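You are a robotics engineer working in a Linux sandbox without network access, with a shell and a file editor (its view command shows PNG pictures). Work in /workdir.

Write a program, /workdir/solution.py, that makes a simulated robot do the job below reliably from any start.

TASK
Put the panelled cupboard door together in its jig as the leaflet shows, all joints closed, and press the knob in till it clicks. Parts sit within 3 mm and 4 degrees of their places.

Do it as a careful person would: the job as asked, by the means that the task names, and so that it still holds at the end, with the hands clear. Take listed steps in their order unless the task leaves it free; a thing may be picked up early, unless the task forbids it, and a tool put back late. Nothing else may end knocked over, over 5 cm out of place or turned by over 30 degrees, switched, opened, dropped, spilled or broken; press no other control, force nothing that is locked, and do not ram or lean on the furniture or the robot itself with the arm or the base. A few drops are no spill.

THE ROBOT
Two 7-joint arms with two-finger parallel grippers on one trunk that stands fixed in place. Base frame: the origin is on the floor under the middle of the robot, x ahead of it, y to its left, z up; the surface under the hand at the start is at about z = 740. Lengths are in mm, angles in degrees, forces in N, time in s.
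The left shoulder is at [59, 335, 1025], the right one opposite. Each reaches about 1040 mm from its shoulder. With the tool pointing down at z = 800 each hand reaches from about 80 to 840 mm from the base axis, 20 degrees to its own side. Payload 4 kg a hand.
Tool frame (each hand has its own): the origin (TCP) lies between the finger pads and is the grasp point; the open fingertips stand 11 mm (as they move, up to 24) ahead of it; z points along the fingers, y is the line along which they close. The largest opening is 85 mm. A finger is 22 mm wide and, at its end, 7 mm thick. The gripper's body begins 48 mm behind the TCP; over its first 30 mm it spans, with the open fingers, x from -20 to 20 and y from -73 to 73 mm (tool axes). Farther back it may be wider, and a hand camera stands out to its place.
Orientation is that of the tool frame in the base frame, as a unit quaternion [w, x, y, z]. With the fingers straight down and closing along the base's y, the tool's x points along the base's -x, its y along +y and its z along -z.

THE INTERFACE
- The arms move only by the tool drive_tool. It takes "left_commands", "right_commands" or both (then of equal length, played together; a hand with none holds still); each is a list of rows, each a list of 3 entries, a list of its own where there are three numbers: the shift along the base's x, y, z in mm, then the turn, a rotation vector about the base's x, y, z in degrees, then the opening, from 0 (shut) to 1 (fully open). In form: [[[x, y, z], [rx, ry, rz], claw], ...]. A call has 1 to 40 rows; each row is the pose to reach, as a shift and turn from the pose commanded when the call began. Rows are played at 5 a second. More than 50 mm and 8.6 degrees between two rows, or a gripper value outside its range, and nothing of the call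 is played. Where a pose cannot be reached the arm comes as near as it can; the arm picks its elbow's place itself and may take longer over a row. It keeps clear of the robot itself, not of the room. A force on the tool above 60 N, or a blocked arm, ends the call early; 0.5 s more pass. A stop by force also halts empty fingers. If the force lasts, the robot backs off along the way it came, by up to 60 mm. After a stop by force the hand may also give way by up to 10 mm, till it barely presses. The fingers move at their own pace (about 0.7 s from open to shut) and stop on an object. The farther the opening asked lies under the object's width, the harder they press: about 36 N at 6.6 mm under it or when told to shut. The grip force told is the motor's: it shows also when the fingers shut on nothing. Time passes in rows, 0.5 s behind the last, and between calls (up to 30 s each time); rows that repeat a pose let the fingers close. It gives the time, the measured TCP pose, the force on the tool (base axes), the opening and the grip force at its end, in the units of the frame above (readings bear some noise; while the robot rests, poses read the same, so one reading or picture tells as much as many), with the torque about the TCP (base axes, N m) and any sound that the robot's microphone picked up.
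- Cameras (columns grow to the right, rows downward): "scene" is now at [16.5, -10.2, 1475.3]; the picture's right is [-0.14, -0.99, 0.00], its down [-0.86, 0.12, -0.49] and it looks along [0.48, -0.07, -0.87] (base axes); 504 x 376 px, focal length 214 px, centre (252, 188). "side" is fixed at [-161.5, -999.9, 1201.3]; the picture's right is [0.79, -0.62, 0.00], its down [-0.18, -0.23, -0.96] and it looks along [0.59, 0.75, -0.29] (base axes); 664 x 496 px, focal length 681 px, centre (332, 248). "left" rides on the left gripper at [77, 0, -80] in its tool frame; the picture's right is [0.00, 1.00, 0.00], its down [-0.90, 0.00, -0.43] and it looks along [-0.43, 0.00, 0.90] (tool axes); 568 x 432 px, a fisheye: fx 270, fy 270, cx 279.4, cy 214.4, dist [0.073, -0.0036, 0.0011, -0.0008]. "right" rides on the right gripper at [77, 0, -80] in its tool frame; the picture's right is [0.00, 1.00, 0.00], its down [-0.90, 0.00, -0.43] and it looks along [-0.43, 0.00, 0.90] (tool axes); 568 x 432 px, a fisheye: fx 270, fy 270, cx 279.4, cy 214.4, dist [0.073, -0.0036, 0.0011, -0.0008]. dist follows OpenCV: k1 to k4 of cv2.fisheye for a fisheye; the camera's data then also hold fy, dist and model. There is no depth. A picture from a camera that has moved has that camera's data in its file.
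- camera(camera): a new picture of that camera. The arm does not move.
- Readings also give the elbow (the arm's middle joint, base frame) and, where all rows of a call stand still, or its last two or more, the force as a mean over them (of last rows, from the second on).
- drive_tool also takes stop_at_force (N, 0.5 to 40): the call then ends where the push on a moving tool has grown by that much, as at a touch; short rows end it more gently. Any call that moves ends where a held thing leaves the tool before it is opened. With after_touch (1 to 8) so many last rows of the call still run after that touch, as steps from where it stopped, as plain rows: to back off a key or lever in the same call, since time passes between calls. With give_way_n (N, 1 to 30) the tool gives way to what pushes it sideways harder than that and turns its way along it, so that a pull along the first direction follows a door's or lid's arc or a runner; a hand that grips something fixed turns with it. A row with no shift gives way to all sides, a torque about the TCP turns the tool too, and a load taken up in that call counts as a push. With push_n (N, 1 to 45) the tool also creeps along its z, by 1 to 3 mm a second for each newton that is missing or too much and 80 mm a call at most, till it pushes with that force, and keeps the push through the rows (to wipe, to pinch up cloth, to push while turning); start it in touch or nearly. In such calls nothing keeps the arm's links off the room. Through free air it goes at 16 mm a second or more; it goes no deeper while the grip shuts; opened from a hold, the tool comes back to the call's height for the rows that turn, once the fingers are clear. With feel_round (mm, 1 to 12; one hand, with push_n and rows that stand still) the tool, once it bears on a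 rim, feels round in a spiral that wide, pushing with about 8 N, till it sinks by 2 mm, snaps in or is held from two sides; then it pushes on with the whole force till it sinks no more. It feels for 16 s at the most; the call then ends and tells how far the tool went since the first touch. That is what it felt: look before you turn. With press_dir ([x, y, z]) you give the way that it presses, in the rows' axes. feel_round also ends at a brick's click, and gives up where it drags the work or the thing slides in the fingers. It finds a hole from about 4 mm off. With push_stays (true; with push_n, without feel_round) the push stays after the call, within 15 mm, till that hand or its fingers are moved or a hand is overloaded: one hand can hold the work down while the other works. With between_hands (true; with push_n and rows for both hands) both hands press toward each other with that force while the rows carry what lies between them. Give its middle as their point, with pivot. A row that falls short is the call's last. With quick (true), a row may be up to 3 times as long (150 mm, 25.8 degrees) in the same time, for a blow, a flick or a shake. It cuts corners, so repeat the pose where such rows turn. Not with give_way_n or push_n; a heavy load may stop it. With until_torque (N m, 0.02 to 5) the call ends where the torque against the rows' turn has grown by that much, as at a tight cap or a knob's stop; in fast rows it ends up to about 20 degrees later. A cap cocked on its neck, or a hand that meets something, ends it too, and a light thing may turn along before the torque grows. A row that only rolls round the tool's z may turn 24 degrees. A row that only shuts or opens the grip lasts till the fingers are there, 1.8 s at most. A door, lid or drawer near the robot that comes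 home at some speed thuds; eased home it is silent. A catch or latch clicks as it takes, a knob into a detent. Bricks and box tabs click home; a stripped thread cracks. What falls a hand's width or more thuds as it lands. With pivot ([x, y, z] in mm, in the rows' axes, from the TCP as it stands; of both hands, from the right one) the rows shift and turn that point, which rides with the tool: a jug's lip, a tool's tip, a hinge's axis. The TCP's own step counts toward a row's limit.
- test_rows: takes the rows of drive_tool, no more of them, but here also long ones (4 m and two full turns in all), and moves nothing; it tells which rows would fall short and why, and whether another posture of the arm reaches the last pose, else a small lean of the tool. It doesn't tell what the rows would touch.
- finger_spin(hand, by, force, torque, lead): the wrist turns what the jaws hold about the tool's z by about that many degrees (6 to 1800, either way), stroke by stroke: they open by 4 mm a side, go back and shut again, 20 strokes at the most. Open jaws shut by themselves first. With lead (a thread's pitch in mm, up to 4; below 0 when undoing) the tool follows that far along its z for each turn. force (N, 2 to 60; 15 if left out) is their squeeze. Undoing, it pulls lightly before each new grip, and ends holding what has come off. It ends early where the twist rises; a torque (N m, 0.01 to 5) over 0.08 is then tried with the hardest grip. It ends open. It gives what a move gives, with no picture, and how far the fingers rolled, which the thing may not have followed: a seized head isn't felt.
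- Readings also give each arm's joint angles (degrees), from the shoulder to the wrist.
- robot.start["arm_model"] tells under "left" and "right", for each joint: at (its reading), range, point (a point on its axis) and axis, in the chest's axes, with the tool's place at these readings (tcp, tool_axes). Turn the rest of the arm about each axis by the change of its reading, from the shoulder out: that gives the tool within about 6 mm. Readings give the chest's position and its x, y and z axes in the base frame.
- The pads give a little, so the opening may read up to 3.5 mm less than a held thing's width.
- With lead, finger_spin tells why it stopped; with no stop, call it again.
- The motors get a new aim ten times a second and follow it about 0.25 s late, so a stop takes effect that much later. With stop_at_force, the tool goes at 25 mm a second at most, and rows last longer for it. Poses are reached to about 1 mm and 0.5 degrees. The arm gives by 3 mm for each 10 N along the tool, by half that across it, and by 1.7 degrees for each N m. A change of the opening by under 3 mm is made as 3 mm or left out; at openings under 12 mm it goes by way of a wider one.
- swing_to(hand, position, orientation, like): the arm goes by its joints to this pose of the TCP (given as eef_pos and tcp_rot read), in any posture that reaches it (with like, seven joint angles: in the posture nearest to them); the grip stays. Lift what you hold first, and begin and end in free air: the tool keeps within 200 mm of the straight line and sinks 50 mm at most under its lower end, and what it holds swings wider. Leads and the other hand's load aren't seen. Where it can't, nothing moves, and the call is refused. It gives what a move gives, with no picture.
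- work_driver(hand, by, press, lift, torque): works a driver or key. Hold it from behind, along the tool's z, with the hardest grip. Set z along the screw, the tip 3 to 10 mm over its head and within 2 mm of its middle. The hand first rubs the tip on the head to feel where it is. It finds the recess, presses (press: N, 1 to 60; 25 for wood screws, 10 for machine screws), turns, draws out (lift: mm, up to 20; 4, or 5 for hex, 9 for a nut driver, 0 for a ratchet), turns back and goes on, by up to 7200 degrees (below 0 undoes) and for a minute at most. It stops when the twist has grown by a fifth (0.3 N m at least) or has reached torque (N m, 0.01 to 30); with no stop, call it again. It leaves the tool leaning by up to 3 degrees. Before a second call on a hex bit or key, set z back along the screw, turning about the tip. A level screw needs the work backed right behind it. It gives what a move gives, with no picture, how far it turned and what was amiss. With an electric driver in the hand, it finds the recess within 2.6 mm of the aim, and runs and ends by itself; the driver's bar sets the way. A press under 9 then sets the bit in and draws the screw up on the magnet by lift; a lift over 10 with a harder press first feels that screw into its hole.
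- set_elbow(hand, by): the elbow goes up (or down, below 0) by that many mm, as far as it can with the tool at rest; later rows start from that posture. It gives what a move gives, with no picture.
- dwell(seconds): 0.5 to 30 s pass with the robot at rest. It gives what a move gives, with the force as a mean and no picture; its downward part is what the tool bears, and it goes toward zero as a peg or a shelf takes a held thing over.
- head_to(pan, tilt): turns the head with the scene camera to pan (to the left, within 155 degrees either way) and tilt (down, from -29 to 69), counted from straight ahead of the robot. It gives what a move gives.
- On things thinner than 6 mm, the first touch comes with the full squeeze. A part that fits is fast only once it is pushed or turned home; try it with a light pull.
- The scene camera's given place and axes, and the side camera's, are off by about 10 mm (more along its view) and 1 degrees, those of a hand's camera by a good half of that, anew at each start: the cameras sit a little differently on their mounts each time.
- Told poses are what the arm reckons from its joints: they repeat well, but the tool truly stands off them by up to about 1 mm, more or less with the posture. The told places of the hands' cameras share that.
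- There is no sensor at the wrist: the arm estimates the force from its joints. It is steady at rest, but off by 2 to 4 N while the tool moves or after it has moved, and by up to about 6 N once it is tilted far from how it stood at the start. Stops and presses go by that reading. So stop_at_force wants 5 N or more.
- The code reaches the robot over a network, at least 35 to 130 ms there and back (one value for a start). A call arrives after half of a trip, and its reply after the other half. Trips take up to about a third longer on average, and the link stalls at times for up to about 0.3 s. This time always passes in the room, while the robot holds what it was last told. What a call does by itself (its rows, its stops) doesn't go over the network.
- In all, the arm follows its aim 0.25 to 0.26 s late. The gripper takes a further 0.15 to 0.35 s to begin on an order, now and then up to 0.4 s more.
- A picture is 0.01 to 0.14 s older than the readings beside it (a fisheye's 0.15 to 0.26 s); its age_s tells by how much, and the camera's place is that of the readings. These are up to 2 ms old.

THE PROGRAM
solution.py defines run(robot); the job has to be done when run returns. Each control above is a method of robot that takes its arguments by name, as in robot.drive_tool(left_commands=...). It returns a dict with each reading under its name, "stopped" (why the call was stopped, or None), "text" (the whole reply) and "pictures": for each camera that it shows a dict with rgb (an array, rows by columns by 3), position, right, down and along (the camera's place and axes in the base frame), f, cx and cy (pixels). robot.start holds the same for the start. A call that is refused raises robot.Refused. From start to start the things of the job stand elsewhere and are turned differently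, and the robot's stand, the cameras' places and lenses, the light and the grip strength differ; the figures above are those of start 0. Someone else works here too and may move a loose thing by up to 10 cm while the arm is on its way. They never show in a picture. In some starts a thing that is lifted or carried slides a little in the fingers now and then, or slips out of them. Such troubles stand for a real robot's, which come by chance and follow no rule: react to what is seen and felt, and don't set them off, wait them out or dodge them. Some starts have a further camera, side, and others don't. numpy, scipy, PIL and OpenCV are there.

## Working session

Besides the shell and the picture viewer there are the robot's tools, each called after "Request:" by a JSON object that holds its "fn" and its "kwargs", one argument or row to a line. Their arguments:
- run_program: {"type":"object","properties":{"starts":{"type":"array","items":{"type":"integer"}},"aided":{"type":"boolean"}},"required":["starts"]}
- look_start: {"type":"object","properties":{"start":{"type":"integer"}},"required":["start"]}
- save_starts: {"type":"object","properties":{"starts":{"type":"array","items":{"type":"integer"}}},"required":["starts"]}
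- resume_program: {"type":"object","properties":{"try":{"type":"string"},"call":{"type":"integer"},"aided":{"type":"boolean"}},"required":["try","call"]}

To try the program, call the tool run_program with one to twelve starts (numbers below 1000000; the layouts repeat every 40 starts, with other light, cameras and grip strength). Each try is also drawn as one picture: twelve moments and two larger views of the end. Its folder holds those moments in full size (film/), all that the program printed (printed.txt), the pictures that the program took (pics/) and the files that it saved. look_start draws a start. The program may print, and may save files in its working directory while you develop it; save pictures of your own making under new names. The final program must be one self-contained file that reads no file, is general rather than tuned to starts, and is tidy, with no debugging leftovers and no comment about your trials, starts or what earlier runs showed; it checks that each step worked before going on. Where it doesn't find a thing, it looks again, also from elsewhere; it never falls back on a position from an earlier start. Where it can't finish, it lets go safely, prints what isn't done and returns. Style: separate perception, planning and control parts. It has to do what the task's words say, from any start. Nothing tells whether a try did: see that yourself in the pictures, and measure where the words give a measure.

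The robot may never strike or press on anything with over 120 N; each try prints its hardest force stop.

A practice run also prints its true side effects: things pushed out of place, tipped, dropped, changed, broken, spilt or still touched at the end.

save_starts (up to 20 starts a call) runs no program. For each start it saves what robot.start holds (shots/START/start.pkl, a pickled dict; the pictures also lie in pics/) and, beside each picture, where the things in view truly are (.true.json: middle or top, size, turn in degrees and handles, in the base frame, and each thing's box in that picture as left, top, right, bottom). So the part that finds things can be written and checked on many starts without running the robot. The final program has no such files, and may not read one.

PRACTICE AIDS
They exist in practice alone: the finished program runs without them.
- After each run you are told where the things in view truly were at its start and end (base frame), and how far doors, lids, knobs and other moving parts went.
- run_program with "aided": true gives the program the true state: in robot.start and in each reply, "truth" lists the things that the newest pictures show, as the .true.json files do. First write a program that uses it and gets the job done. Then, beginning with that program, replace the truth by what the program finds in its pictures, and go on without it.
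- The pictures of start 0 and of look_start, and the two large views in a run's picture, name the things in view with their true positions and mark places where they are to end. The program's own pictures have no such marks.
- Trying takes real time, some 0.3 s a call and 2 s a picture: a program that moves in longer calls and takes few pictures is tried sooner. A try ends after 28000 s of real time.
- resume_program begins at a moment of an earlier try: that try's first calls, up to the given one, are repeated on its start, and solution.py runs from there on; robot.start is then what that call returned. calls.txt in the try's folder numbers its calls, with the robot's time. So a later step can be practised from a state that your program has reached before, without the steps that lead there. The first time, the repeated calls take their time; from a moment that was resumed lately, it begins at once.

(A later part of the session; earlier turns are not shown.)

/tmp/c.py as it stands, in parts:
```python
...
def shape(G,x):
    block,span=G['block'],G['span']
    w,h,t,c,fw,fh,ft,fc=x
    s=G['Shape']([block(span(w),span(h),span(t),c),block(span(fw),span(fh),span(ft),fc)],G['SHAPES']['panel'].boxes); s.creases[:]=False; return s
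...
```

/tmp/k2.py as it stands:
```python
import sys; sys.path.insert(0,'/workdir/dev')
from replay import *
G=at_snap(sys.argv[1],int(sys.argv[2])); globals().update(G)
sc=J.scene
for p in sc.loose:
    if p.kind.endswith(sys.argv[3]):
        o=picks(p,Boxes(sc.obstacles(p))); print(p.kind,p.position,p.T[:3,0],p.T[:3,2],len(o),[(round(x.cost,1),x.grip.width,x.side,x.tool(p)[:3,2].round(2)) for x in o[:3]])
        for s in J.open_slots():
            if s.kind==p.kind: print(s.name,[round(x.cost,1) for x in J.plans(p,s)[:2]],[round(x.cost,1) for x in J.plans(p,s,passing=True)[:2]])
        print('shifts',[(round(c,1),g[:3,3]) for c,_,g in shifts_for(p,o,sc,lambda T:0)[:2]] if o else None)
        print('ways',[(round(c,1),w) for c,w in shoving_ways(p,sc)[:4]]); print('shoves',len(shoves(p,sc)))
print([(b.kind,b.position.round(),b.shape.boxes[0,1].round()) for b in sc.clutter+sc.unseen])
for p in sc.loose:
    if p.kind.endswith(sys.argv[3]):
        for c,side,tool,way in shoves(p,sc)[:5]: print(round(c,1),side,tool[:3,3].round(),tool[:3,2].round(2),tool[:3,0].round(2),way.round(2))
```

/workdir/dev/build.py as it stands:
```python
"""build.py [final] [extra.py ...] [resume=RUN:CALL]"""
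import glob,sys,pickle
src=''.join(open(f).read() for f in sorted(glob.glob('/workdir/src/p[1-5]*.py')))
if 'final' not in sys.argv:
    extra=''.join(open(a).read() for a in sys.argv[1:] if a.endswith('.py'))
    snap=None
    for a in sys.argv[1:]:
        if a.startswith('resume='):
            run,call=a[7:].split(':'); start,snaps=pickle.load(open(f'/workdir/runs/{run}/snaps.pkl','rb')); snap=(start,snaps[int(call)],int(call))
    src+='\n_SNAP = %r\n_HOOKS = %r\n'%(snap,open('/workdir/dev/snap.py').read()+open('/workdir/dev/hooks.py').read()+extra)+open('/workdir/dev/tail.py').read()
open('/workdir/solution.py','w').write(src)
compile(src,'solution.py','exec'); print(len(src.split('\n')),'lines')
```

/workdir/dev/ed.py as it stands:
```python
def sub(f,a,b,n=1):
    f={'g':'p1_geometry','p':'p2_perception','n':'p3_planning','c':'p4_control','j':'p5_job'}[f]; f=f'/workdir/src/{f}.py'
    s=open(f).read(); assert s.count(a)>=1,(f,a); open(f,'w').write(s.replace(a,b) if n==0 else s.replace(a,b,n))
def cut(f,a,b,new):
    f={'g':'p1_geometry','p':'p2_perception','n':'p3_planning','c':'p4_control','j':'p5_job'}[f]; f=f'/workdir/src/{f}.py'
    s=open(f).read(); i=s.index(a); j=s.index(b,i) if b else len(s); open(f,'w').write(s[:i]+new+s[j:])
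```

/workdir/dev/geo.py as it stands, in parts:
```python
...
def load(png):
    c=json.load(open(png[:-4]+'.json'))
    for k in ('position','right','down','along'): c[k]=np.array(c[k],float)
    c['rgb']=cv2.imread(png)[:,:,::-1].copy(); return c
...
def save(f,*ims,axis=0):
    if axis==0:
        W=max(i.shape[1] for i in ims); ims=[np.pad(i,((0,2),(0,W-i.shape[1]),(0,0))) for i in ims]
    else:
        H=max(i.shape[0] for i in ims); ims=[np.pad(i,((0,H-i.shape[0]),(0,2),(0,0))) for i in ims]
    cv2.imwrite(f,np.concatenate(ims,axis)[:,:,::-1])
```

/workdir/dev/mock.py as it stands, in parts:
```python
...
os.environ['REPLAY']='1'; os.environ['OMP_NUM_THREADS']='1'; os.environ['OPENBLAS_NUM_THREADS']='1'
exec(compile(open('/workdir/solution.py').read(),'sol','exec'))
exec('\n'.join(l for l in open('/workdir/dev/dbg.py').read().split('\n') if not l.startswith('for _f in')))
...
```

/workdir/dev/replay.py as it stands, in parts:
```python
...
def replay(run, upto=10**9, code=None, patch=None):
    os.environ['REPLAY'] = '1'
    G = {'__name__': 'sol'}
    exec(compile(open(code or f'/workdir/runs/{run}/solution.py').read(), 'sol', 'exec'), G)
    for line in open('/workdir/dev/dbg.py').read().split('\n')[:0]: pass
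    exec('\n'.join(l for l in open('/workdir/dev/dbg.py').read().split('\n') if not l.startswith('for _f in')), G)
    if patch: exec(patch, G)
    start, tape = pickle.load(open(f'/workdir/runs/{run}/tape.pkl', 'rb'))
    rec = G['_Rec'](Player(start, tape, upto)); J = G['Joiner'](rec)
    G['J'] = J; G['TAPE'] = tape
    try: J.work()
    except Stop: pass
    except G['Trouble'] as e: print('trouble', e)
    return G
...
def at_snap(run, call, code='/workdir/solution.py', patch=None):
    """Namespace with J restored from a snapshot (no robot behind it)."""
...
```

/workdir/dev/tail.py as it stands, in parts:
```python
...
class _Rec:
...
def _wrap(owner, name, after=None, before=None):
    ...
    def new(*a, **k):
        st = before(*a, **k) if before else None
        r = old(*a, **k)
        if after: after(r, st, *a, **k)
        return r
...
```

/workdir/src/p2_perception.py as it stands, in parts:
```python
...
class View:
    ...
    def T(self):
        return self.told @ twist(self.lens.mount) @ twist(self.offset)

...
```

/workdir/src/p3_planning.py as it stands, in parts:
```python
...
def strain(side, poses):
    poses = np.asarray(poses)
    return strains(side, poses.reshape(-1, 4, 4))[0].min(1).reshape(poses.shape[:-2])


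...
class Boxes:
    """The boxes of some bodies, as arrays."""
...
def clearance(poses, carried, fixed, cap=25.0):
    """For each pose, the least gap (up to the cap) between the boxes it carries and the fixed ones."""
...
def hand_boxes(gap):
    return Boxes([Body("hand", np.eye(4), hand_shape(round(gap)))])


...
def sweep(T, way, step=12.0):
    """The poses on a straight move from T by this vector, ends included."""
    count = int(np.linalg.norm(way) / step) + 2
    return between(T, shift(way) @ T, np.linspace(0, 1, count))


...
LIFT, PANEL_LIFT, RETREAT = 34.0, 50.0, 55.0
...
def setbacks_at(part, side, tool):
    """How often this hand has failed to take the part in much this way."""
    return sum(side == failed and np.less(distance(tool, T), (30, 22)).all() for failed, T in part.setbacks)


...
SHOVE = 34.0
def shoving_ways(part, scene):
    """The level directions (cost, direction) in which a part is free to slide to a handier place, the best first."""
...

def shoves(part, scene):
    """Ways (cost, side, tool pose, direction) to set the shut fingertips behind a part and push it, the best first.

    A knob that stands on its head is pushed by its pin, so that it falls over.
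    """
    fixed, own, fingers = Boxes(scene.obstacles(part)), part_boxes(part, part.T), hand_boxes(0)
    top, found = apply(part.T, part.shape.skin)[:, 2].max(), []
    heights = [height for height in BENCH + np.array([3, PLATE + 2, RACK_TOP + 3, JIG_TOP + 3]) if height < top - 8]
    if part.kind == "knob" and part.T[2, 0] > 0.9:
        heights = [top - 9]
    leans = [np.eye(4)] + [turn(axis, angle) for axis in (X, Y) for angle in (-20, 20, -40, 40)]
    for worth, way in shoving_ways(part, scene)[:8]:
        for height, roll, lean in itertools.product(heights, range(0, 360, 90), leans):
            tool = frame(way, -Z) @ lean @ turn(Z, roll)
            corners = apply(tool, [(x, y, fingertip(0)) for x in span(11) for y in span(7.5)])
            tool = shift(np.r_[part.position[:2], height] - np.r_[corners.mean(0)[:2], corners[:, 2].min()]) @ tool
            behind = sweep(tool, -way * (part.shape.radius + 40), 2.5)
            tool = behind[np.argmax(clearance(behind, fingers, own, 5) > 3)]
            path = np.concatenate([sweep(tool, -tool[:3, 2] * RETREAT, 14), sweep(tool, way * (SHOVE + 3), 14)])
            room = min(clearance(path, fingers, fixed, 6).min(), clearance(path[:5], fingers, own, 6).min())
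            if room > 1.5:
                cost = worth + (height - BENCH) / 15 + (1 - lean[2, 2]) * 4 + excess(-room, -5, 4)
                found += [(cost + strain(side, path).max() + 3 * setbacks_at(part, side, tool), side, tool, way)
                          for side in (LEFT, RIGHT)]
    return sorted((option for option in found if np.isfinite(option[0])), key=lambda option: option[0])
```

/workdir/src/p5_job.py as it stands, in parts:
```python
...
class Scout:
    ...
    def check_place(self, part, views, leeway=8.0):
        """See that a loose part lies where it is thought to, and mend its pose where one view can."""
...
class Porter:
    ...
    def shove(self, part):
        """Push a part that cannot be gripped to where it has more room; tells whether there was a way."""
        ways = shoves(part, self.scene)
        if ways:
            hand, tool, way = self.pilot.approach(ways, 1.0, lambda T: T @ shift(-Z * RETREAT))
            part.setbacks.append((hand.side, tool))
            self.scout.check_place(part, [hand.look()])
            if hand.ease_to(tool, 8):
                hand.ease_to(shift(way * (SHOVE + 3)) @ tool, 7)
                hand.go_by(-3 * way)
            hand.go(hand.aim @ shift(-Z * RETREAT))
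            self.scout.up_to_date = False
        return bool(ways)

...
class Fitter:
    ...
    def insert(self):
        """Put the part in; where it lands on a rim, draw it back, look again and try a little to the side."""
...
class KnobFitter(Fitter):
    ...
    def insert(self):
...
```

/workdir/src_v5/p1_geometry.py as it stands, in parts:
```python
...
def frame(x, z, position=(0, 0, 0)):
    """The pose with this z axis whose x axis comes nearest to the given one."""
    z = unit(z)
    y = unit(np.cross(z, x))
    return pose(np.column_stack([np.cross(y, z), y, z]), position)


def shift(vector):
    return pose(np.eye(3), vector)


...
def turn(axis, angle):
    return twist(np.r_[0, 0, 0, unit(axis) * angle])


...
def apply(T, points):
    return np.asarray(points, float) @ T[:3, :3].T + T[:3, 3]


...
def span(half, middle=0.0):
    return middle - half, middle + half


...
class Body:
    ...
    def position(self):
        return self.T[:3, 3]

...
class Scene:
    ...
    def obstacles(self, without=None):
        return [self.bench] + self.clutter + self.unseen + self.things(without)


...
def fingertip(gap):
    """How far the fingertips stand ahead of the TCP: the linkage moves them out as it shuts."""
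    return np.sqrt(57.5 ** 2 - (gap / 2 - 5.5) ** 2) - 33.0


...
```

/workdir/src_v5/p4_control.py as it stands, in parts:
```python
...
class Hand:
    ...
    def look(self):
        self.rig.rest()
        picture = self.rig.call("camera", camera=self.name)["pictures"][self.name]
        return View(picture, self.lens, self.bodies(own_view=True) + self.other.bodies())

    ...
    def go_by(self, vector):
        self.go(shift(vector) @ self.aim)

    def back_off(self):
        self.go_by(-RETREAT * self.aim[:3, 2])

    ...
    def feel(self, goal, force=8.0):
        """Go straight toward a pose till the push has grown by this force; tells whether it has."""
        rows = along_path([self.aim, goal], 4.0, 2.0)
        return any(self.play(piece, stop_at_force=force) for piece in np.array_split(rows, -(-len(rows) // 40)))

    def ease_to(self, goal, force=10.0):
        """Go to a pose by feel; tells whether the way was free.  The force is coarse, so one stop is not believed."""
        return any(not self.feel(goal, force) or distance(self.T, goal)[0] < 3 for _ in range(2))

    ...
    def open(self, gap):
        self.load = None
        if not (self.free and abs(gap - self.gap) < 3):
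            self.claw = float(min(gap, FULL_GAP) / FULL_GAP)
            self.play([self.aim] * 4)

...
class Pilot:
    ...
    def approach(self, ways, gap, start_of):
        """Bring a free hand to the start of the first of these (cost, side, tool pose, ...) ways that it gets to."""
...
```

```bash
cd /workdir && sed -n 1,331p src/p4_control.py; grep -n "SHOVE" /tmp/mock_1.txt /tmp/mock_36.txt | cut -c1-150
```

```text
# =============================================================================
# Control
# =============================================================================

class Refusal(Trouble):
    """The robot would not make a move."""


class Astray(Trouble):
    """A part is not where it was thought to be."""

    def __init__(self, part, message):
        super().__init__(message)
        self.part = part


class Slip(Astray):
    """A part has left the fingers."""


class Rig:
    """The robot's two hands and their latest readings."""

    def __init__(self, robot):
        self.robot = robot
        self.hands = {side: Hand(self, side) for side in (LEFT, RIGHT)}
        self.at_rest, self.clicks = False, 0
        self.read(robot.start)
        chest = pose(np.transpose(robot.start["chest axes"]), robot.start["chest position"])
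        for hand in self.hands.values():
            hand.chain, hand.aim = Chain(robot.start["arm_model"][hand.name], chest, hand.T), hand.T

    def read(self, reply):
        for hand in self.hands.values():
            hand.read(reply)

    def call(self, control, **arguments):
        try:
            reply = getattr(self.robot, control)(**arguments)
        except self.robot.Refused as refusal:
            raise Refusal(f"{control} was refused: {refusal}") from refusal
        if "left_eef_pos" in reply:
            self.read(reply)
            self.at_rest = control == "dwell"
            self.clicks += any(sound in str(reply.get("heard")) for sound in ("click", "snap"))
        return reply

    def rest(self):
        if not self.at_rest:
            self.call("dwell", seconds=0.5)
        self.check_loads()

    def check_loads(self, stopped=None):
        """Raise Slip if a hand has lost its part; where a stop says so, the fingers first get the time to shut."""
        if "left the tool" in str(stopped):
            self.call("dwell", seconds=2.0)
        for hand in self.hands.values():
            if hand.load and hand.gap < 2:
                part, hand.load = hand.load, None
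                raise Slip(part, f"the {part.kind} slipped out of the {hand.name} hand")


def limb(start, end, radius):
    return obstacle("hand", frame(X + 0.01 * Y, end - start, start), span(radius), span(radius),
                    (-radius / 2, np.linalg.norm(end - start) + radius / 2))


class Hand:
    """One arm with its gripper and camera, and the part that it holds.

    T is the tool's pose as read, aim the pose last asked of it, held the load's pose in the tool.
    """

    def __init__(self, rig, side):
        self.rig, self.side, self.name = rig, side, "left" if side == LEFT else "right"
        self.lens, self.claw = Lens(), 1.0
        self.chain = self.aim = self.load = self.grip = self.held = None

    @property
    def other(self):
        return self.rig.hands[-self.side]

    @property
    def free(self):
        return self.claw > 0

    def read(self, reply):
        w, x, y, z = reply[self.name + "_tcp_rot"]
        self.T = pose(Rotation.from_quat([x, y, z, w]).as_matrix(), reply[self.name + "_eef_pos"])
        self.gap = min(reply[self.name + "_finger_gap"], FULL_GAP)
        self.force = np.array(reply[self.name + "_contact_force"], float)
        self.joints = np.array(reply[self.name + "_joint angles"], float)
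        self.elbow = np.array(reply[self.name + "_elbow"], float)
        if self.load:
            self.load.T = self.T @ self.held

    def gripper(self, T, own_view=False):
        return Body("hand", T, hand_shape(round(self.gap), own_view))

    def bodies(self, own_view=False):
        return [self.gripper(self.T, own_view), limb(wrists(self.T), self.elbow, 46),
                limb(self.elbow, shoulder(self.side), 48)]

    def boxes(self):
        """The gripper and its load, in the tool's frame."""
        return Boxes([self.gripper(np.eye(4))] + ([self.load.at(self.held)] if self.load else []))

    def tool_for(self, T):
        """The tool pose that puts the held part at T."""
        return T @ inv(self.held)

    def look(self):
        self.rig.rest()
        picture = self.rig.call("camera", camera=self.name)["pictures"][self.name]
        return View(picture, self.lens, self.bodies(own_view=True) + self.other.bodies())

    # ---- Moves ----

    def rows(self, poses):
        steps = [step_between(self.aim, T) for T in poses]
        return {self.name + "_commands": [[move.tolist(), spin.tolist(), self.claw] for move, spin in steps]}

    def reaches(self, poses):
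        return "fall short" not in self.rig.call("test_rows", **self.rows(poses))["text"]

    def move(self, goal, control, **arguments):
        """Call a control that takes this hand to a goal; tells why it stopped early, if it did."""
        stopped = self.rig.call(control, **arguments)["stopped"]
        if stopped and "stop_at_force" in arguments:
            way = step_between(self.aim, goal)[0]
            share = step_between(self.aim, self.T)[0] @ way / (way @ way + 1e-9)
            self.aim = between(self.aim, goal, [share])[0]
        else:
            self.aim = self.T if stopped or distance(self.T, goal)[0] > 15 else goal
        self.rig.check_loads(stopped)
        return stopped

    def play(self, poses, **options):
        return self.move(poses[-1], "drive_tool", **self.rows(poses), **options)

    def check_arrival(self, stopped, goal, slack=8.0):
        length, angle = distance(self.T, goal)
        if stopped or length > slack or angle > slack / 2:
            raise Trouble(f"the {self.name} hand did not get through ({stopped or 'it fell short'})")

    def go(self, goal, within=2.5, slack=8.0):
        """Go straight through free air, and once take up what the arm then misses the goal by."""
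        stopped = self.play(along_path([self.aim, goal], 25, 5))
        if not stopped and within < distance(self.T, goal)[0] < 12 and np.linalg.norm(self.force) < 12:
            self.aim = self.T
            stopped = self.play(along_path([self.aim, goal], 25, 5))
        self.check_arrival(stopped, goal, slack)

    def go_by(self, vector):
        self.go(shift(vector) @ self.aim)

    def back_off(self):
        self.go_by(-RETREAT * self.aim[:3, 2])

    def swing(self, goal, posture):
        """Go to a pose by the joints; tells whether the robot would."""
        x, y, z, w = Rotation.from_matrix(goal[:3, :3]).as_quat().tolist()
        try:
            stopped = self.move(goal, "swing_to", hand=self.name, position=goal[:3, 3].tolist(),
                                orientation=[w, x, y, z], like=posture.tolist())
        except Refusal:
            return False
        self.check_arrival(stopped, goal)
        return True

    def feel(self, goal, force=8.0):
        """Go straight toward a pose till the push has grown by this force; tells whether it has."""
        rows = along_path([self.aim, goal], 4.0, 2.0)
        return any(self.play(piece, stop_at_force=force) for piece in np.array_split(rows, -(-len(rows) // 40)))

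    def ease_to(self, goal, force=10.0):
        """Go to a pose by feel; tells whether the way was free.  The force is coarse, so one stop is not believed."""
        return any(not self.feel(goal, force) or distance(self.T, goal)[0] < 3 for _ in range(2))

    def press_till_click(self, way, room, most=26.0):
        """Push on step by step, while the other hand holds its place against it, till a click, this force or room."""
        holder, clicks = self.other, self.rig.clicks
        stand, start, force, aim = holder.T, self.T, self.force, holder.aim
        for _ in range(24):
            strayed, yielded = step_between(start, self.T)[0], step_between(stand, holder.T)[0]
            if self.rig.clicks > clicks or (force - self.force) @ way > most or (strayed - yielded) @ way > room:
                break
            goal = shift(1.5 * way - 0.7 * (strayed - way * (strayed @ way))) @ self.aim
            if self.with_other(goal, shift(np.clip(-yielded, -3, 3)) @ holder.aim):
                break
        self.with_other(self.T, aim)

    def with_other(self, goal, others_goal):
        """Make a short step with both hands at once."""
        stopped = self.rig.call("drive_tool", **self.rows([goal] * 3), **self.other.rows([others_goal] * 3))["stopped"]
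        self.aim, self.other.aim = (self.T, self.other.T) if stopped else (goal, others_goal)
        self.rig.check_loads(stopped)
        return stopped

    # ---- Fingers ----

    def open(self, gap):
        self.load = None
        if not (self.free and abs(gap - self.gap) < 3):
            self.claw = float(min(gap, FULL_GAP) / FULL_GAP)
            self.play([self.aim] * 4)

    def shut(self, width):
        """Shut the fingers, and follow a thing that stands fast; tells whether they stopped on something this wide."""
        before, self.claw = self.T, 0.0
        self.play([self.aim] * 5)
        drawn = step_between(before, self.T)[0] @ self.T[:3, 1]
        if abs(drawn) > 0.6:
            self.go_by(drawn * self.T[:3, 1])
        return -4.0 < self.gap - width < 2.5

    def let_go(self):
        self.open(release_gap(self.grip))
        self.back_off()

    def carry(self, part, grip):
        """From now on the part rides with this hand, centred and squared up by the pads."""
        held = inv(self.T) @ part.T @ grip.T
        squared = frame(np.cross(Y, held[:3, 2]), held[:3, 2] * (1, 0, 1), held[:3, 3] * (1, 0, 1))
        self.load, self.grip, self.held = part, grip, squared @ inv(grip.T)
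        part.T = self.T @ self.held


class Pilot:
    """Takes the hands through free air, clear of the scene and of each other."""

    def __init__(self, rig, scene):
        self.rig, self.scene, self.random = rig, scene, np.random.default_rng(0)

    def round_about(self, hand):
        return Boxes(self.scene.obstacles(hand.load) + hand.other.bodies() + TRUNK)

    def step_out(self, hand):
        out = way_out(hand.side, hand.aim, hand.boxes(), self.round_about(hand))
        if out is not hand.aim and hand.reaches([out]):
            hand.go(out, slack=40)

    def set_gap(self, hand, gap):
        """Change an empty hand's opening, out in free air."""
        if abs(gap - hand.gap) >= 3:
            self.step_out(hand)
        hand.open(gap)

    def try_travel(self, hand, goal, then=(), later=None, persist=False):
        """Go to the goal, if there is a clear way, in a posture that reaches the further poses and suits a later one."""
        carried, fixed, laden = hand.boxes(), self.round_about(hand), hand.load is not None
        if clearance(goal, carried, fixed)[0] < 1:
            return False
        if hand.other.free and clearance(along_path([goal, goal, *then], 25, 15), carried, Boxes(hand.other.bodies())).min() < 20:
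            return False
        gate = way_out(hand.side, goal, carried, fixed)
        choices = best_postures(hand.side, [gate, goal, *then], hand.joints, laden, later)
        airway = Airway(hand.chain, carried, fixed, laden, self.random)
        choices = [q for q in choices if airway.clear(q[None], lambda tools: -20)[0]][:4]
        if choices:
            self.step_out(hand)
        brinks = [self.scene.jig.position[0] - BRINK + 70, None] if laden else [None]
        attempts = [(posture, brink, 12) for brink in brinks for posture in choices]
        for posture, brink, rounds in attempts + [(posture, None, 150) for posture in choices[:2 * persist]]:
            stops = airway.find(hand.joints, posture, brink, rounds)
            if stops and self.fly(hand, airway, stops, gate) and (gate is goal and not then or hand.reaches([goal, *then])):
                if gate is not goal:
                    hand.go(goal)
                return True
        return False

    def fly(self, hand, airway, stops, goal, halvings=2):
        """Swing through the postures to the goal; a swing that is too wide, or refused with a load, is halved."""
        for a, b in zip(stops, stops[1:]):
            T = goal if b is stops[-1] else hand.chain.forward(b[None])[0][0]
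            if airway.too_wide(a, b):
                arrived = self.fly(hand, airway, [a, halfway(a, b), b], T, halvings)
            else:
                arrived = hand.swing(T, b) or airway.laden and halvings and self.fly(
                    hand, airway, [a, halfway(a, b), b], T, halvings - 1)
            if not arrived:
                return False
        return True

    def reach(self, hand, goal, then=(), later=None):
        """As try_travel; failing that, with the other hand out of the way, and an empty one by way of home."""
        if self.try_travel(hand, goal, then, later):
            return True
        if hand.other.free:
            self.park(hand.other)
        return (self.try_travel(hand, goal, then, later, persist=True)
                or not hand.load and self.park(hand) and self.try_travel(hand, goal, then, later))

    def travel(self, hand, goal, then=()):
        if not self.reach(hand, goal, then):
            raise Trouble(f"the {hand.name} hand finds no way to {goal[:3, 3].round()}")

    def approach(self, ways, gap, start_of):
        """Bring a free hand to the start of the first of these (cost, side, tool pose, ...) ways that it gets to."""
        tried = []
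        for _, side, tool, *rest in ways:
            if len(tried) < 5 and all(side != other or distance(tool, T)[1] > 22 for other, T in tried):
                tried.append((side, tool))
                hand = self.rig.hands[side]
                self.set_gap(hand, gap)
                if self.reach(hand, start_of(tool), [tool]):
                    return hand, tool, *rest
        raise Trouble("no hand gets to its place")

    def park(self, hand):
        return distance(hand.T, home(hand.side))[0] < 20 or self.try_travel(hand, home(hand.side), persist=True)

    def view_of(self, points, toward, away, hands=None, cone=40, reserved=()):
        """A list with one view of the points from about this direction and distance; empty if none is had.

        Whichever free hand is best placed takes it; it stays clear of the reserved bodies.
        """
        posts = []
        for hand in [hand for hand in hands or self.rig.hands.values() if hand.free]:
            busy = [] if hand.other.free else hand.other.bodies()
            fixed = Boxes(self.scene.obstacles() + busy + list(reserved) + TRUNK)
            posts += [(cost, hand.side, T) for cost, T in viewpoints(
                hand.side, hand.T, points, toward, away, self.scene.things() + busy[:1], fixed, cone)]
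        for _, side, T in sorted(posts, key=lambda post: post[0])[:6]:
            hand = self.rig.hands[side]
            self.set_gap(hand, FULL_GAP)
            if self.try_travel(hand, T) or hand.other.free and self.park(hand.other) and self.try_travel(hand, T):
                return [hand.look()]
        return []
/tmp/mock_1.txt:35:[ 33] SHOVE knob [560.99 148.34 754.07]
/tmp/mock_1.txt:63:[ 62] SHOVE knob [560.99 148.34 754.07]
/tmp/mock_1.txt:90:[ 91] SHOVE knob [560.99 148.34 754.07]
/tmp/mock_1.txt:209:[220] SHOVE knob [560.99 148.34 754.07]
/tmp/mock_36.txt:209:[218] SHOVE knob [551.  142.  750.5]
/tmp/mock_36.txt:219:[227] SHOVE knob [546.28 115.21 750.5 ]
/tmp/mock_36.txt:229:[236] SHOVE knob [525.44  97.73 750.5 ]
/tmp/mock_36.txt:239:[245] SHOVE knob [552.64  97.73 750.5 ]
/tmp/mock_36.txt:251:[257] SHOVE knob [525.44  97.73 750.5 ]
```

```bash
cd /workdir && python - <<'E'
import sys; sys.path.insert(0,'dev')
from ed import *
cut('n','def shoves(part, scene):','    fixed, own, fingers =','''def shoves(part, scene):
    """Ways (cost, side, tool pose, direction, from above) to slide a part with the shut fingertips, the best first.

    They push it from behind, or bear on a flat top and draw it along.  A knob that stands on its head is
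    pushed by its pin, so that it falls over.
    """
''')
sub('n',"""        heights = [top - 9]
""","""        heights = [top - 9]
    if part.kind != "knob" and abs(part.T[2, 2]) > 0.99:
        heights.append(top + 3.5)
""")
sub('n',"3 * setbacks_at(part, side, tool), side, tool, way)\n","3 * setbacks_at(part, side, tool), side, tool, way, height > top)\n")
cut('j',"            hand, tool, way = self.pilot.approach(ways, 1.0","            self.scout.up_to_date = False\n        return bool",'''            hand, tool, way, from_above = self.pilot.approach(ways, 1.0, lambda T: T @ shift(-Z * RETREAT))
            part.setbacks.append((hand.side, tool))
            self.scout.check_place(part, [hand.look()])
            if hand.ease_to(tool, 8):
                if from_above:
                    hand.feel(shift(-8 * Z) @ tool, 6)
                    hand.go_by(-2 * Z)
                hand.ease_to(shift(way * (SHOVE + 3)) @ hand.aim, 12 if from_above else 7)
                hand.go_by(7 * Z if from_above else -3 * way)
            hand.back_off()
''')
E
sed -i 's/for c,side,tool,way in shoves(p,sc)\[:5\]: print(round(c,1),side,/for c,side,tool,way,up in shoves(p,sc)[:5]: print(up,round(c,1),side,/' /tmp/k2.py; python /tmp/k2.py 022_start68 148 "middle rail" | tail -6; python dev/build.py; (python dev/mock.py "[1]" & python dev/mock.py "[36]"; wait) | cut -c1-250; grep -h "SHOVE\|TAKE knob\|LAY knob" /tmp/mock_1.txt /tmp/mock_36.txt | cut -c1-150; cat dev/hooks.py | cut -c1-200 | grep -n "shove\|SHOVE"
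```

```text
middle rail [ 753.07 -108.54  750.  ] [0.34 0.94 0.  ] [-0. -0.  1.] 0 []
middle rail [] []
shifts None
ways [(np.float64(0.1), array([-1.,  0.,  0.])), (np.float64(0.3), array([-0.94,  0.34,  0.  ])), (np.float64(0.5), array([-0.77,  0.64,  0.  ])), (np.float64(1.0), array([-0.94, -0.34,  0.  ]))]
shoves 8
[('clutter', array([ 524., -447.,  740.]), array([ 84., 179.,  24.])), ('clutter', array([398., 130., 740.]), array([19., 21., 24.])), ('clutter', array([245., 383., 740.]), array([16.,  8., 24.]))]
2990 lines
1 clock 623 swings 99 cpu 45 lays ['knob'] hand 2 noway 4 nopost 0 costs ['2.5', '0.0', '0.1', '0.9', '0.0', '0.1', '2.6', '0.0'] [] 
36 clock 563 swings 89 cpu 77 lays [] hand 2 noway 5 nopost 0 costs ['1.9', '0.0', '0.2', '1.5', '0.2', '1.4', '2.9'] ['TROUBLE no knob can be taken '] FAIL no knob can be taken
[ 34] SHOVE knob [560.99 148.34 754.07]
[ 64] SHOVE knob [560.99 148.34 754.07]
[ 94] SHOVE knob [560.99 148.34 754.07]
[229] SHOVE knob [560.99 148.34 754.07]
[237] TAKE knob [556.26 175.13 754.07] 1 cost 2.3 toolz [ 0.33  0.08 -0.94] w 29 open 45 rough
[252] LAY knob [478.   5. 754.] [ 0.    0.97 -0.24]
[262] TAKE knob [478.   5. 754.] -1 cost 0.0 toolz [ 0.    0.52 -0.86] w 29 open 45 
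[243] SHOVE knob [551.  142.  750.5]
[253] SHOVE knob [564.6  118.44 750.5 ]
[260] SHOVE knob [543.76 100.96 750.5 ]
[267] SHOVE knob [516.56 100.96 750.5 ]
[275] SHOVE knob [543.76 100.96 750.5 ]
28:_wrap(Porter,'shove',before=lambda me,p: dlog('SHOVE',p.kind,p.position))Traceback (most recent call last):
  File "/tmp/k2.py", line 15, in <module>
    for c,side,tool,way,up in shoves(p,sc)[:5]: print(up,round(c,1),side,tool[:3,3].round(),tool[:3,2].round(2),tool[:3,0].round(2),way.round(2))
        ^^^^^^^^^^^^^^^^^^
ValueError: not enough values to unpack (expected 5, got 4)
```

```bash
cd /workdir && python /tmp/k2.py 022_start68 148 "middle rail" | tail -6; python - <<'E'
import json,glob
from PIL import Image
ims=[]
for s in (1,36):
    for f in sorted(glob.glob(f'/workdir/shots/{s}/pics/*.true.json')):
        d=json.load(open(f)); d=d if isinstance(d,list) else d.get('things',d)
        for x in d:
            if 'knob' in x['name']:
                print(s,f.split('/')[-1],x)
                b=x.get('box') or x.get('picture_box') or [v for k,v in x.items() if 'box' in k][0]
                im=Image.open(f.replace('.true.json','.png')).convert('RGB'); cx,cy=(b[0]+b[2])//2,(b[1]+b[3])//2
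                ims.append(im.crop((cx-50,cy-50,cx+50,cy+50)).resize((400,400),Image.LANCZOS))
o=Image.new('RGB',(400*min(4,len(ims)),400*((len(ims)+3)//4)))
for i,m in enumerate(ims): o.paste(m,(400*(i%4),400*(i//4)))
o.save('/tmp/o.png')
E
```

```text
[('clutter', array([ 524., -447.,  740.]), array([ 84., 179.,  24.])), ('clutter', array([398., 130., 740.]), array([19., 21., 24.])), ('clutter', array([245., 383., 740.]), array([16.,  8., 24.]))]
False 5.2 -1 [753. -21. 769.] [ 0.63 -0.11 -0.77] [-0.75  0.13 -0.64] [-0.17 -0.98  0.  ]
False 5.2 -1 [753. -21. 769.] [ 0.63 -0.11 -0.77] [ 0.75 -0.13  0.64] [-0.17 -0.98  0.  ]
False 5.2 1 [753. -18. 766.] [ 0.63 -0.11 -0.77] [-0.17 -0.98  0.  ] [-0.17 -0.98  0.  ]
False 5.2 1 [753. -18. 766.] [ 0.63 -0.11 -0.77] [ 0.17  0.98 -0.  ] [-0.17 -0.98  0.  ]
False 5.2 -1 [753. -18. 766.] [ 0.63 -0.11 -0.77] [-0.17 -0.98  0.  ] [-0.17 -0.98  0.  ]
1 000_left.true.json {'name': 'turned walnut knob', 'centre': [566.0, 140.0, 758.0], 'size': [29.0, 29.0, 42.0], 'yaw': -119.0, 'tilt': 112, 'foot_top_z': [735.0, 782.0], 'box': [264, 222, 287, 248]}
1 000_right.true.json {'name': 'turned walnut knob', 'centre': [566.0, 140.0, 758.0], 'size': [29.0, 29.0, 42.0], 'yaw': -119.0, 'tilt': 112, 'foot_top_z': [735.0, 782.0], 'box': [443, 217, 460, 240]}
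1 000_scene.true.json {'name': 'turned walnut knob', 'centre': [566.0, 140.0, 758.0], 'size': [29.0, 29.0, 42.0], 'yaw': -119.0, 'tilt': 112, 'foot_top_z': [735.0, 782.0], 'box': [235, 180, 243, 191]}
1 000_side.true.json {'name': 'turned walnut knob', 'centre': [566.0, 140.0, 758.0], 'size': [29.0, 29.0, 42.0], 'yaw': -119.0, 'tilt': 112, 'foot_top_z': [735.0, 782.0], 'box': [271, 297, 301, 318]}
36 000_left.true.json {'name': 'turned walnut knob', 'centre': [551.0, 142.0, 761.0], 'size': [29.0, 29.0, 42.0], 'yaw': -38.0, 'tilt': 180, 'foot_top_z': [740.0, 782.0], 'box': [244, 157, 264, 178]}
36 000_right.true.json {'name': 'turned walnut knob', 'centre': [551.0, 142.0, 761.0], 'size': [29.0, 29.0, 42.0], 'yaw': -38.0, 'tilt': 180, 'foot_top_z': [740.0, 782.0], 'box': [482, 180, 505, 201]}
36 000_scene.true.json {'name': 'turned walnut knob', 'centre': [551.0, 142.0, 761.0], 'size': [29.0, 29.0, 42.0], 'yaw': -38.0, 'tilt': 180, 'foot_top_z': [740.0, 782.0], 'box': [211, 225, 219, 235]}
36 000_side.true.json {'name': 'turned walnut knob', 'centre': [551.0, 142.0, 761.0], 'size': [29.0, 29.0, 42.0], 'yaw': -38.0, 'tilt': 180, 'foot_top_z': [740.0, 782.0], 'box': [290, 257, 308, 284]}
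```

View /tmp/o.png

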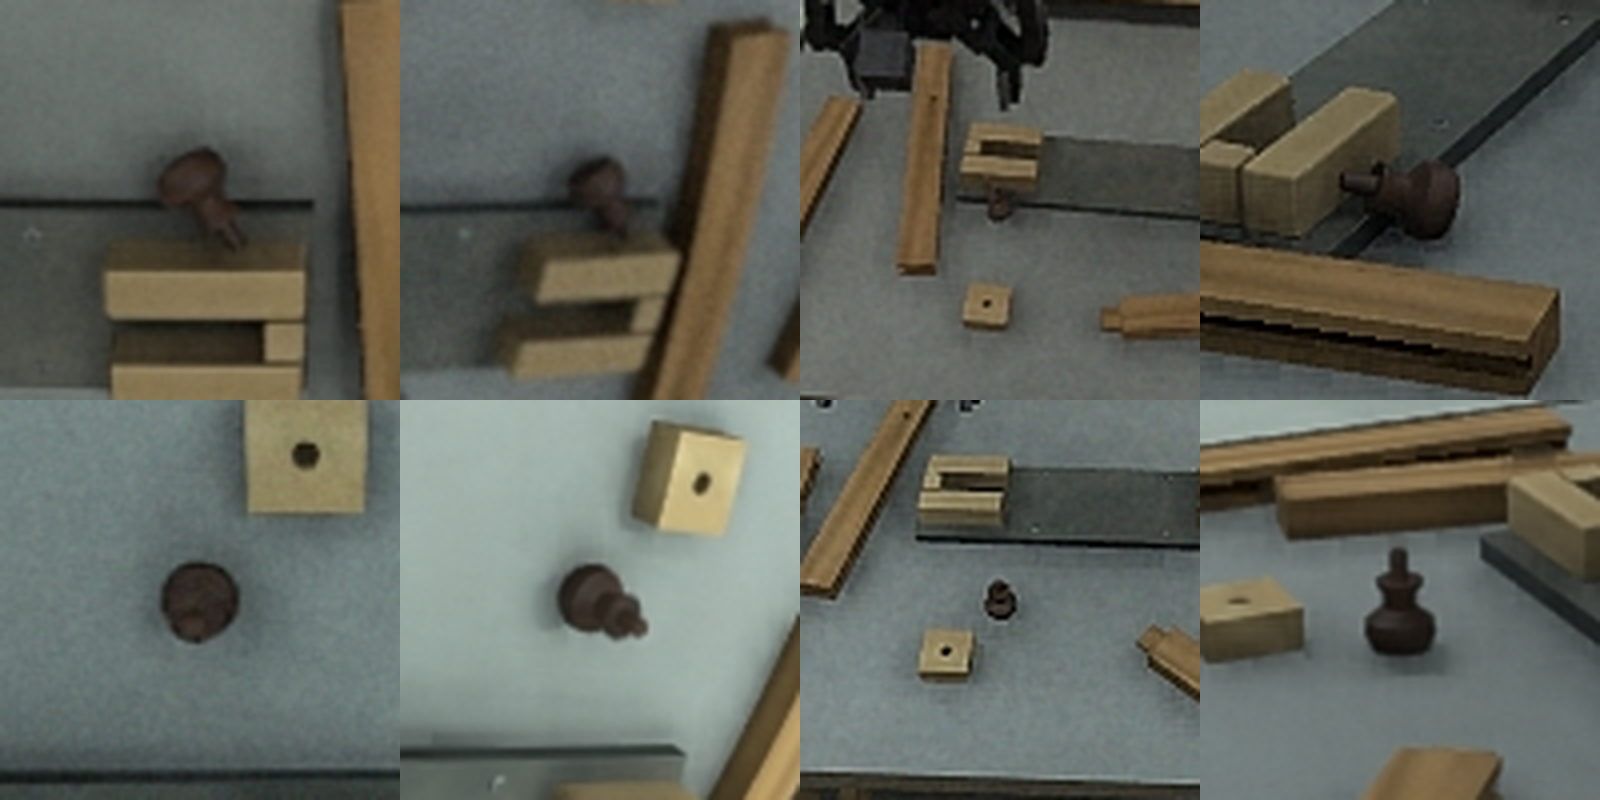

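```bash
cd /workdir && cat > /tmp/k4.py <<'E'
import sys; sys.path.insert(0,'/workdir/dev')
from replay import *
G=at_snap(sys.argv[1],int(sys.argv[2])); globals().update(G)
sc=J.scene
p=[p for p in sc.loose if p.kind=='middle rail'][0]
print([(round(c,1),w.round(2)) for c,w in shoving_ways(p,sc)])
S=shoves(p,sc); print(len(S),sum(s[4] for s in S))
for c,side,tool,way,up in [s for s in S if s[4]][:5]: print(up,round(c,1),side,tool[:3,3].round(),tool[:3,2].round(2),tool[:3,0].round(2),way.round(2))
print(p.T, apply(p.T,p.shape.skin)[:,2].max())
way=-X
for lean in (0,-20,20,-30,30,-40,40):
  for roll in (0,90,180):
    tool=frame(way,-Z)@turn(Y,lean)@turn(Z,roll)
    corners = apply(tool, [(x, y, fingertip(0)) for x in span(11) for y in span(7.5)])
    tool = shift(np.r_[p.position[:2], 763.5] - np.r_[corners.mean(0)[:2], corners[:, 2].min()]) @ tool
    path = np.concatenate([sweep(tool, -tool[:3, 2] * RETREAT, 14), sweep(tool, way * (SHOVE + 3), 14)])
    print(lean,roll,tool[:3,2].round(2),[(b.kind,round(clearance(path,hand_boxes(0),Boxes([b]),6).min(),1)) for b in sc.obstacles() if clearance(path,hand_boxes(0),Boxes([b]),6).min()<5],[strain(s,path).max().round(1) for s in (1,-1)])
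E
python /tmp/k4.py 022_start68 148; python - <<'E'
import json,glob
o=[]
for s in range(40):
    for f in sorted(glob.glob(f'/workdir/shots/{s}/pics/*.true.json')):
        k=[x for x in json.load(open(f)) if 'knob' in x['name']] if isinstance(json.load(open(f)),list) else [x for x in json.load(open(f))['things'] if 'knob' in x['name']]
        if k: o.append((s,k[0].get('tilt'),k[0]['centre'][2])); break
print(o)
E
```

```text
[(np.float64(0.1), array([-1.,  0.,  0.])), (np.float64(0.3), array([-0.94,  0.34,  0.  ])), (np.float64(0.5), array([-0.77,  0.64,  0.  ])), (np.float64(1.0), array([-0.94, -0.34,  0.  ])), (np.float64(2.1), array([-0.5 ,  0.87,  0.  ])), (np.float64(2.2), array([-0.77, -0.64,  0.  ])), (np.float64(3.0), array([-0.5 , -0.87,  0.  ])), (np.float64(3.5), array([-0.17, -0.98,  0.  ])), (np.float64(3.6), array([ 0.17, -0.98,  0.  ])), (np.float64(4.3), array([-0.17,  0.98,  0.  ])), (np.float64(8.0), array([0.5 , 0.87, 0.  ])), (np.float64(8.0), array([0.17, 0.98, 0.  ])), (np.float64(8.8), array([0.77, 0.64, 0.  ])), (np.float64(9.7), array([0.94, 0.34, 0.  ])), (np.float64(10.2), array([1., 0., 0.])), (np.float64(10.2), array([ 0.5 , -0.87,  0.  ])), (np.float64(10.7), array([ 0.77, -0.64,  0.  ])), (np.float64(10.8), array([ 0.94, -0.34,  0.  ]))]
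18 10
True 5.4 -1 [756. -44. 790.] [ 0.34 -0.06 -0.94] [-0.93  0.16 -0.34] [-0.17 -0.98  0.  ]
True 5.7 1 [756. -44. 790.] [ 0.34 -0.06 -0.94] [-0.93  0.16 -0.34] [-0.17 -0.98  0.  ]
True 6.1 -1 [750. -38. 789.] [ 0.63 -0.11 -0.77] [-0.75  0.13 -0.64] [-0.17 -0.98  0.  ]
True 6.1 -1 [750. -38. 789.] [ 0.63 -0.11 -0.77] [ 0.75 -0.13  0.64] [-0.17 -0.98  0.  ]
True 6.1 -1 [750. -35. 787.] [ 0.63 -0.11 -0.77] [-0.17 -0.98  0.  ] [-0.17 -0.98  0.  ]
[[   0.34   -0.94   -0.    753.07]
 [   0.94    0.34   -0.   -108.54]
 [   0.     -0.      1.    750.  ]
 [   0.      0.      0.      1.  ]] 759.9985965320395
0 0 [ 0.  0. -1.] [('shelf', np.int64(-13)), ('middle rail', np.int64(3))] [np.float64(inf), np.float64(inf)]
0 90 [ 0.  0. -1.] [('shelf', np.int64(-11)), ('middle rail', np.int64(3))] [np.float64(inf), np.float64(inf)]
0 180 [ 0.  0. -1.] [('shelf', np.int64(-38)), ('middle rail', np.int64(3))] [np.float64(inf), np.float64(inf)]
-20 0 [ 0.34  0.   -0.94] [('middle rail', np.int64(3))] [np.float64(inf), np.float64(0.0)]
-20 90 [ 0.34  0.   -0.94] [('middle rail', np.int64(3))] [np.float64(inf), np.float64(0.0)]
-20 180 [ 0.34  0.   -0.94] [('shelf', np.int64(-10)), ('middle rail', np.int64(3))] [np.float64(inf), np.float64(0.0)]
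20 0 [-0.34  0.   -0.94] [('shelf', np.int64(-55)), ('wall', np.int64(-38)), ('middle rail', np.int64(3))] [np.float64(inf), np.float64(inf)]
20 90 [-0.34  0.   -0.94] [('shelf', np.int64(-59)), ('wall', np.int64(-38)), ('middle rail', np.int64(3))] [np.float64(inf), np.float64(inf)]
20 180 [-0.34  0.   -0.94] [('shelf', np.int64(-77)), ('wall', np.int64(-38)), ('middle rail', np.int64(3))] [np.float64(inf), np.float64(inf)]
-30 0 [ 0.5   0.   -0.87] [('middle rail', np.int64(3))] [np.float64(0.5), np.float64(0.0)]
-30 90 [ 0.5   0.   -0.87] [('middle rail', np.int64(3))] [np.float64(0.5), np.float64(0.0)]
-30 180 [ 0.5   0.   -0.87] [('middle rail', np.int64(3))] [np.float64(0.5), np.float64(0.0)]
30 0 [-0.5   0.   -0.87] [('shelf', np.int64(-71)), ('wall', np.int64(-103)), ('middle rail', np.int64(3))] [np.float64(inf), np.float64(inf)]
30 90 [-0.5   0.   -0.87] [('shelf', np.int64(-83)), ('wall', np.int64(-103)), ('middle rail', np.int64(3))] [np.float64(inf), np.float64(inf)]
30 180 [-0.5   0.   -0.87] [('shelf', np.int64(-86)), ('wall', np.int64(-103)), ('middle rail', np.int64(3))] [np.float64(inf), np.float64(inf)]
-40 0 [ 0.64  0.   -0.77] [('jig', np.int64(0)), ('plain stile', np.int64(-10)), ('middle rail', np.int64(3))] [np.float64(0.5), np.float64(0.0)]
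-40 90 [ 0.64  0.   -0.77] [('middle rail', np.int64(3))] [np.float64(0.5), np.float64(0.0)]
-40 180 [ 0.64  0.   -0.77] [('middle rail', np.int64(3))] [np.float64(0.5), np.float64(0.0)]
40 0 [-0.64  0.   -0.77] [('shelf', np.int64(-101)), ('wall', np.int64(-124)), ('middle rail', np.int64(3))] [np.float64(inf), np.float64(inf)]
40 90 [-0.64  0.   -0.77] [('shelf', np.int64(-101)), ('wall', np.int64(-124)), ('middle rail', np.int64(3))] [np.float64(inf), np.float64(inf)]
40 180 [-0.64  0.   -0.77] [('shelf', np.int64(-101)), ('wall', np.int64(-124)), ('middle rail', np.int64(3))] [np.float64(inf), np.float64(inf)]
[(0, 76, 751.0), (1, 112, 758.0), (2, 76, 751.0), (3, 76, 751.0), (4, 76, 751.0), (5, 76, 751.0), (6, 76, 751.0), (7, 76, 751.0), (8, 76, 751.0), (9, 76, 751.0), (10, 76, 751.0), (11, 76, 751.0), (12, 76, 751.0), (13, 76, 751.0), (14, 76, 751.0), (15, 76, 751.0), (16, 76, 751.0), (17, 76, 751.0), (18, 76, 751.0), (19, 76, 751.0), (20, 76, 751.0), (21, 76, 751.0), (22, 76, 751.0), (23, 76, 751.0), (24, 76, 751.0), (25, 76, 751.0), (26, 76, 751.0), (27, 94, 755.0), (28, 76, 751.0), (29, 76, 751.0), (30, 76, 751.0), (31, 76, 751.0), (32, 76, 751.0), (33, 76, 751.0), (34, 76, 751.0), (35, 76, 751.0), (36, 180, 761.0), (37, 76, 751.0), (38, 76, 751.0), (39, 76, 751.0)]
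```

```bash
cd /workdir && sed -n 111,166p src/p3_planning.py
```

```text
# ---- What a hand would meet --------------------------------------------------

class Boxes:
    """The boxes of some bodies, as arrays."""

    def __init__(self, bodies):
        bodies = list(bodies)
        corners = [body.shape.boxes for body in bodies]
        self.centres = np.concatenate([apply(body.T, c.mean(1)) for body, c in zip(bodies, corners)])
        self.axes = np.concatenate([np.tile(body.T[:3, :3], (len(c), 1, 1)) for body, c in zip(bodies, corners)])
        self.halves = np.concatenate([(c[:, 1] - c[:, 0]) / 2 for c in corners])


def clearance(poses, carried, fixed, cap=25.0):
    """For each pose, the least gap (up to the cap) between the boxes it carries and the fixed ones."""
    poses = np.asarray(poses).reshape(-1, 4, 4)
    centres = np.einsum("pij,mj->pmi", poses[:, :3, :3], carried.centres) + poses[:, None, :3, 3]
    offsets = np.einsum("pmfi,fij->pmfj", centres[:, :, None] - fixed.centres, fixed.axes)
    rough = np.linalg.norm(np.maximum(np.abs(offsets) - fixed.halves, 0), axis=-1)
    p, m, f = np.nonzero(rough < cap + np.linalg.norm(carried.halves, axis=1)[:, None])
    own = (fixed.axes[f].transpose(0, 2, 1) @ poses[p, :3, :3] @ carried.axes[m]).transpose(0, 2, 1)
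    other = np.broadcast_to(np.eye(3), own.shape)
    crossed = np.cross(own[:, :, None], other[:, None]).reshape(-1, 9, 3)
    axes = unit(np.concatenate([own, other, crossed], 1))
    gaps = (np.abs(np.einsum("nai,ni->na", axes, offsets[p, m, f]))
            - np.einsum("nai,ni->na", np.abs(axes), fixed.halves[f])
            - np.einsum("nak,nk->na", np.abs(axes @ own.transpose(0, 2, 1)), carried.halves[m]))
    gaps[np.linalg.norm(axes, axis=-1) < 0.9] = -np.inf
    least = np.full(len(poses), cap)
    np.minimum.at(least, p, gaps.max(1))
    return least


@lru_cache(maxsize=None)
def hand_boxes(gap):
    return Boxes([Body("hand", np.eye(4), hand_shape(round(gap)))])


def part_boxes(part, T=np.eye(4)):
    return Boxes([part.at(T)])


def sweep(T, way, step=12.0):
    """The poses on a straight move from T by this vector, ends included."""
    count = int(np.linalg.norm(way) / step) + 2
    return between(T, shift(way) @ T, np.linspace(0, 1, count))


# ---- Ways through free air ---------------------------------------------------

FREE_AIR = 32.0
LEVERS = np.array([11.0, 12.0, 8.0, 9.0, 5.0, 6.0, 2.5])  # about how far a degree of each joint moves a load
TRUNK = [obstacle("robot", np.eye(4), (-200, 140), span(130), (0, 1560)),
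         obstacle("robot", np.eye(4), (-200, 125), span(400), (0, 1060))]
```

```bash
cd /workdir && sed -i 's/least = np.full(len(poses), cap)/least = np.full(len(poses), float(cap))/' src/p3_planning.py && python dev/build.py && python /tmp/k4.py 022_start68 148 | sed -n 2,5p && cp solution.py /tmp/sol_mock.py && sed -i "s#open('/workdir/solution.py')#open(os.environ.get('SOL','/workdir/solution.py'))#" dev/mock.py && (SOL=/tmp/sol_mock.py nohup python dev/mock.py "range(40)" > /tmp/mock_all.txt 2>&1 &) ; cat > /tmp/stop_rails.py <<'E'
def _stop(me,stage):
    if 'middle rail' in me.scene.door: raise SystemExit('middle rail in')
_wrap(Joiner,'advance',before=_stop)
E
cat dev/tail.py | tail -40 | cut -c1-200; grep -n "def _wrap" -A14 dev/*.py | cut -c1-200 | head -20
```

```text
2990 lines
68 60
True 2.0 -1 [ 745. -109.  790.] [ 0.34 -0.   -0.94] [-0.94  0.   -0.34] [-1.  0.  0.]
True 2.0 -1 [ 745. -109.  789.] [ 0.34 -0.   -0.94] [ 0. -1.  0.] [-1.  0.  0.]
True 2.0 -1 [ 745. -109.  789.] [ 0.34 -0.   -0.94] [ 0.  1. -0.] [-1.  0.  0.]
    def new(*a, **k):
        st = before(*a, **k) if before else None
        r = old(*a, **k)
        if after: after(r, st, *a, **k)
        return r
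    if g is not None: g[name] = new
    else: setattr(owner, name, new)
_G = globals()
exec(_HOOKS)
_JOINER = []
_wrap(Joiner, '__init__', after=lambda r, s, me, *a: _JOINER.append(me))
def _snap(*a, **k):
    if not any(h.load for h in _JOINER[-1].rig.hands.values()) and _ncalls() not in _SNAPS: _SNAPS[_ncalls()] = _snapshot(_JOINER[-1]); dlog('  snap', _ncalls())
if not _os.environ.get('REPLAY'):
    _wrap(Joiner, 'advance', before=_snap); _wrap(Scout, 'take_stock', before=_snap)
if _SNAP:
    def _resume(me):
        me.rig.read(_REC[0].first); _restore(me.rig, me.scene, _SNAP[1])
        me.up_to_date = _SNAP[1].get('fresh', True); me.fixtures = list(me.scene.clutter)
        if len(me.scene.furniture) < 2: me.scene.furniture.append(obstacle('wall', me.scene.furniture[0].T, (125, 210), span(900), (0, 900)))
        _restore_scout(me, _SNAP[1])
        if '_after_resume' in _G: _after_resume(_JOINER[-1])
    Scout.get_bearings = _resume
def _plain(v):
    if isinstance(v, dict): return {k: _plain(x) for k, x in v.items() if k not in ('pictures', 'text')}
    if isinstance(v, (list, tuple)): return [_plain(x) for x in v]
    return v.tolist() if hasattr(v, 'tolist') else v
_run = run
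def run(robot):
    rec = _Rec(robot); t0 = _time.process_time()
    try: _run(rec)
    except BaseException as e:
        if not isinstance(e, StopIteration): print(_tb.format_exc()[-1200:])
        dlog(_tb.format_exc())
        if _os.environ.get('ECHO'): raise
    finally:
        if not _os.environ.get('REPLAY'):
            dlog('cpu', round(_time.process_time() - t0), 'clock', [t[2]['clock'] for t in rec.tape if isinstance(t[2], dict) and 'clock' in t[2]][-1:], 'pics', sum(t[0] == 'camera' for t in rec.tape)
            open('log.txt', 'w').write('\n'.join(_LOG) + '\n')
            _pk.dump((rec.first, rec.tape), open('tape.pkl', 'wb')); _pk.dump((_plain(rec.start), _SNAPS), open('snaps.pkl', 'wb'))
dev/tail.py:30:def _wrap(owner, name, after=None, before=None):
dev/tail.py-31-    g = owner if isinstance(owner, dict) else None
dev/tail.py-32-    old = g[name] if g is not None else getattr(owner, name)
dev/tail.py-33-    @_ft.wraps(old)
dev/tail.py-34-    def new(*a, **k):
dev/tail.py-35-        st = before(*a, **k) if before else None
dev/tail.py-36-        r = old(*a, **k)
dev/tail.py-37-        if after: after(r, st, *a, **k)
dev/tail.py-38-        return r
dev/tail.py-39-    if g is not None: g[name] = new
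dev/tail.py-40-    else: setattr(owner, name, new)
dev/tail.py-41-_G = globals()
dev/tail.py-42-exec(_HOOKS)
dev/tail.py-43-_JOINER = []
dev/tail.py-44-_wrap(Joiner, '__init__', after=lambda r, s, me, *a: _JOINER.append(me))
```

```bash
cd /workdir && cat > /tmp/stop_rails.py <<'E'
def _stop(me,stage):
    if any(p.kind=='middle rail' and p.position[0]<600 for p in me.scene.loose) or 'middle rail' in me.scene.door: raise StopIteration
_wrap(Joiner,'advance',before=_stop)
E
python dev/build.py /tmp/stop_rails.py resume=022_start68:148
```

```text
2990 lines
```

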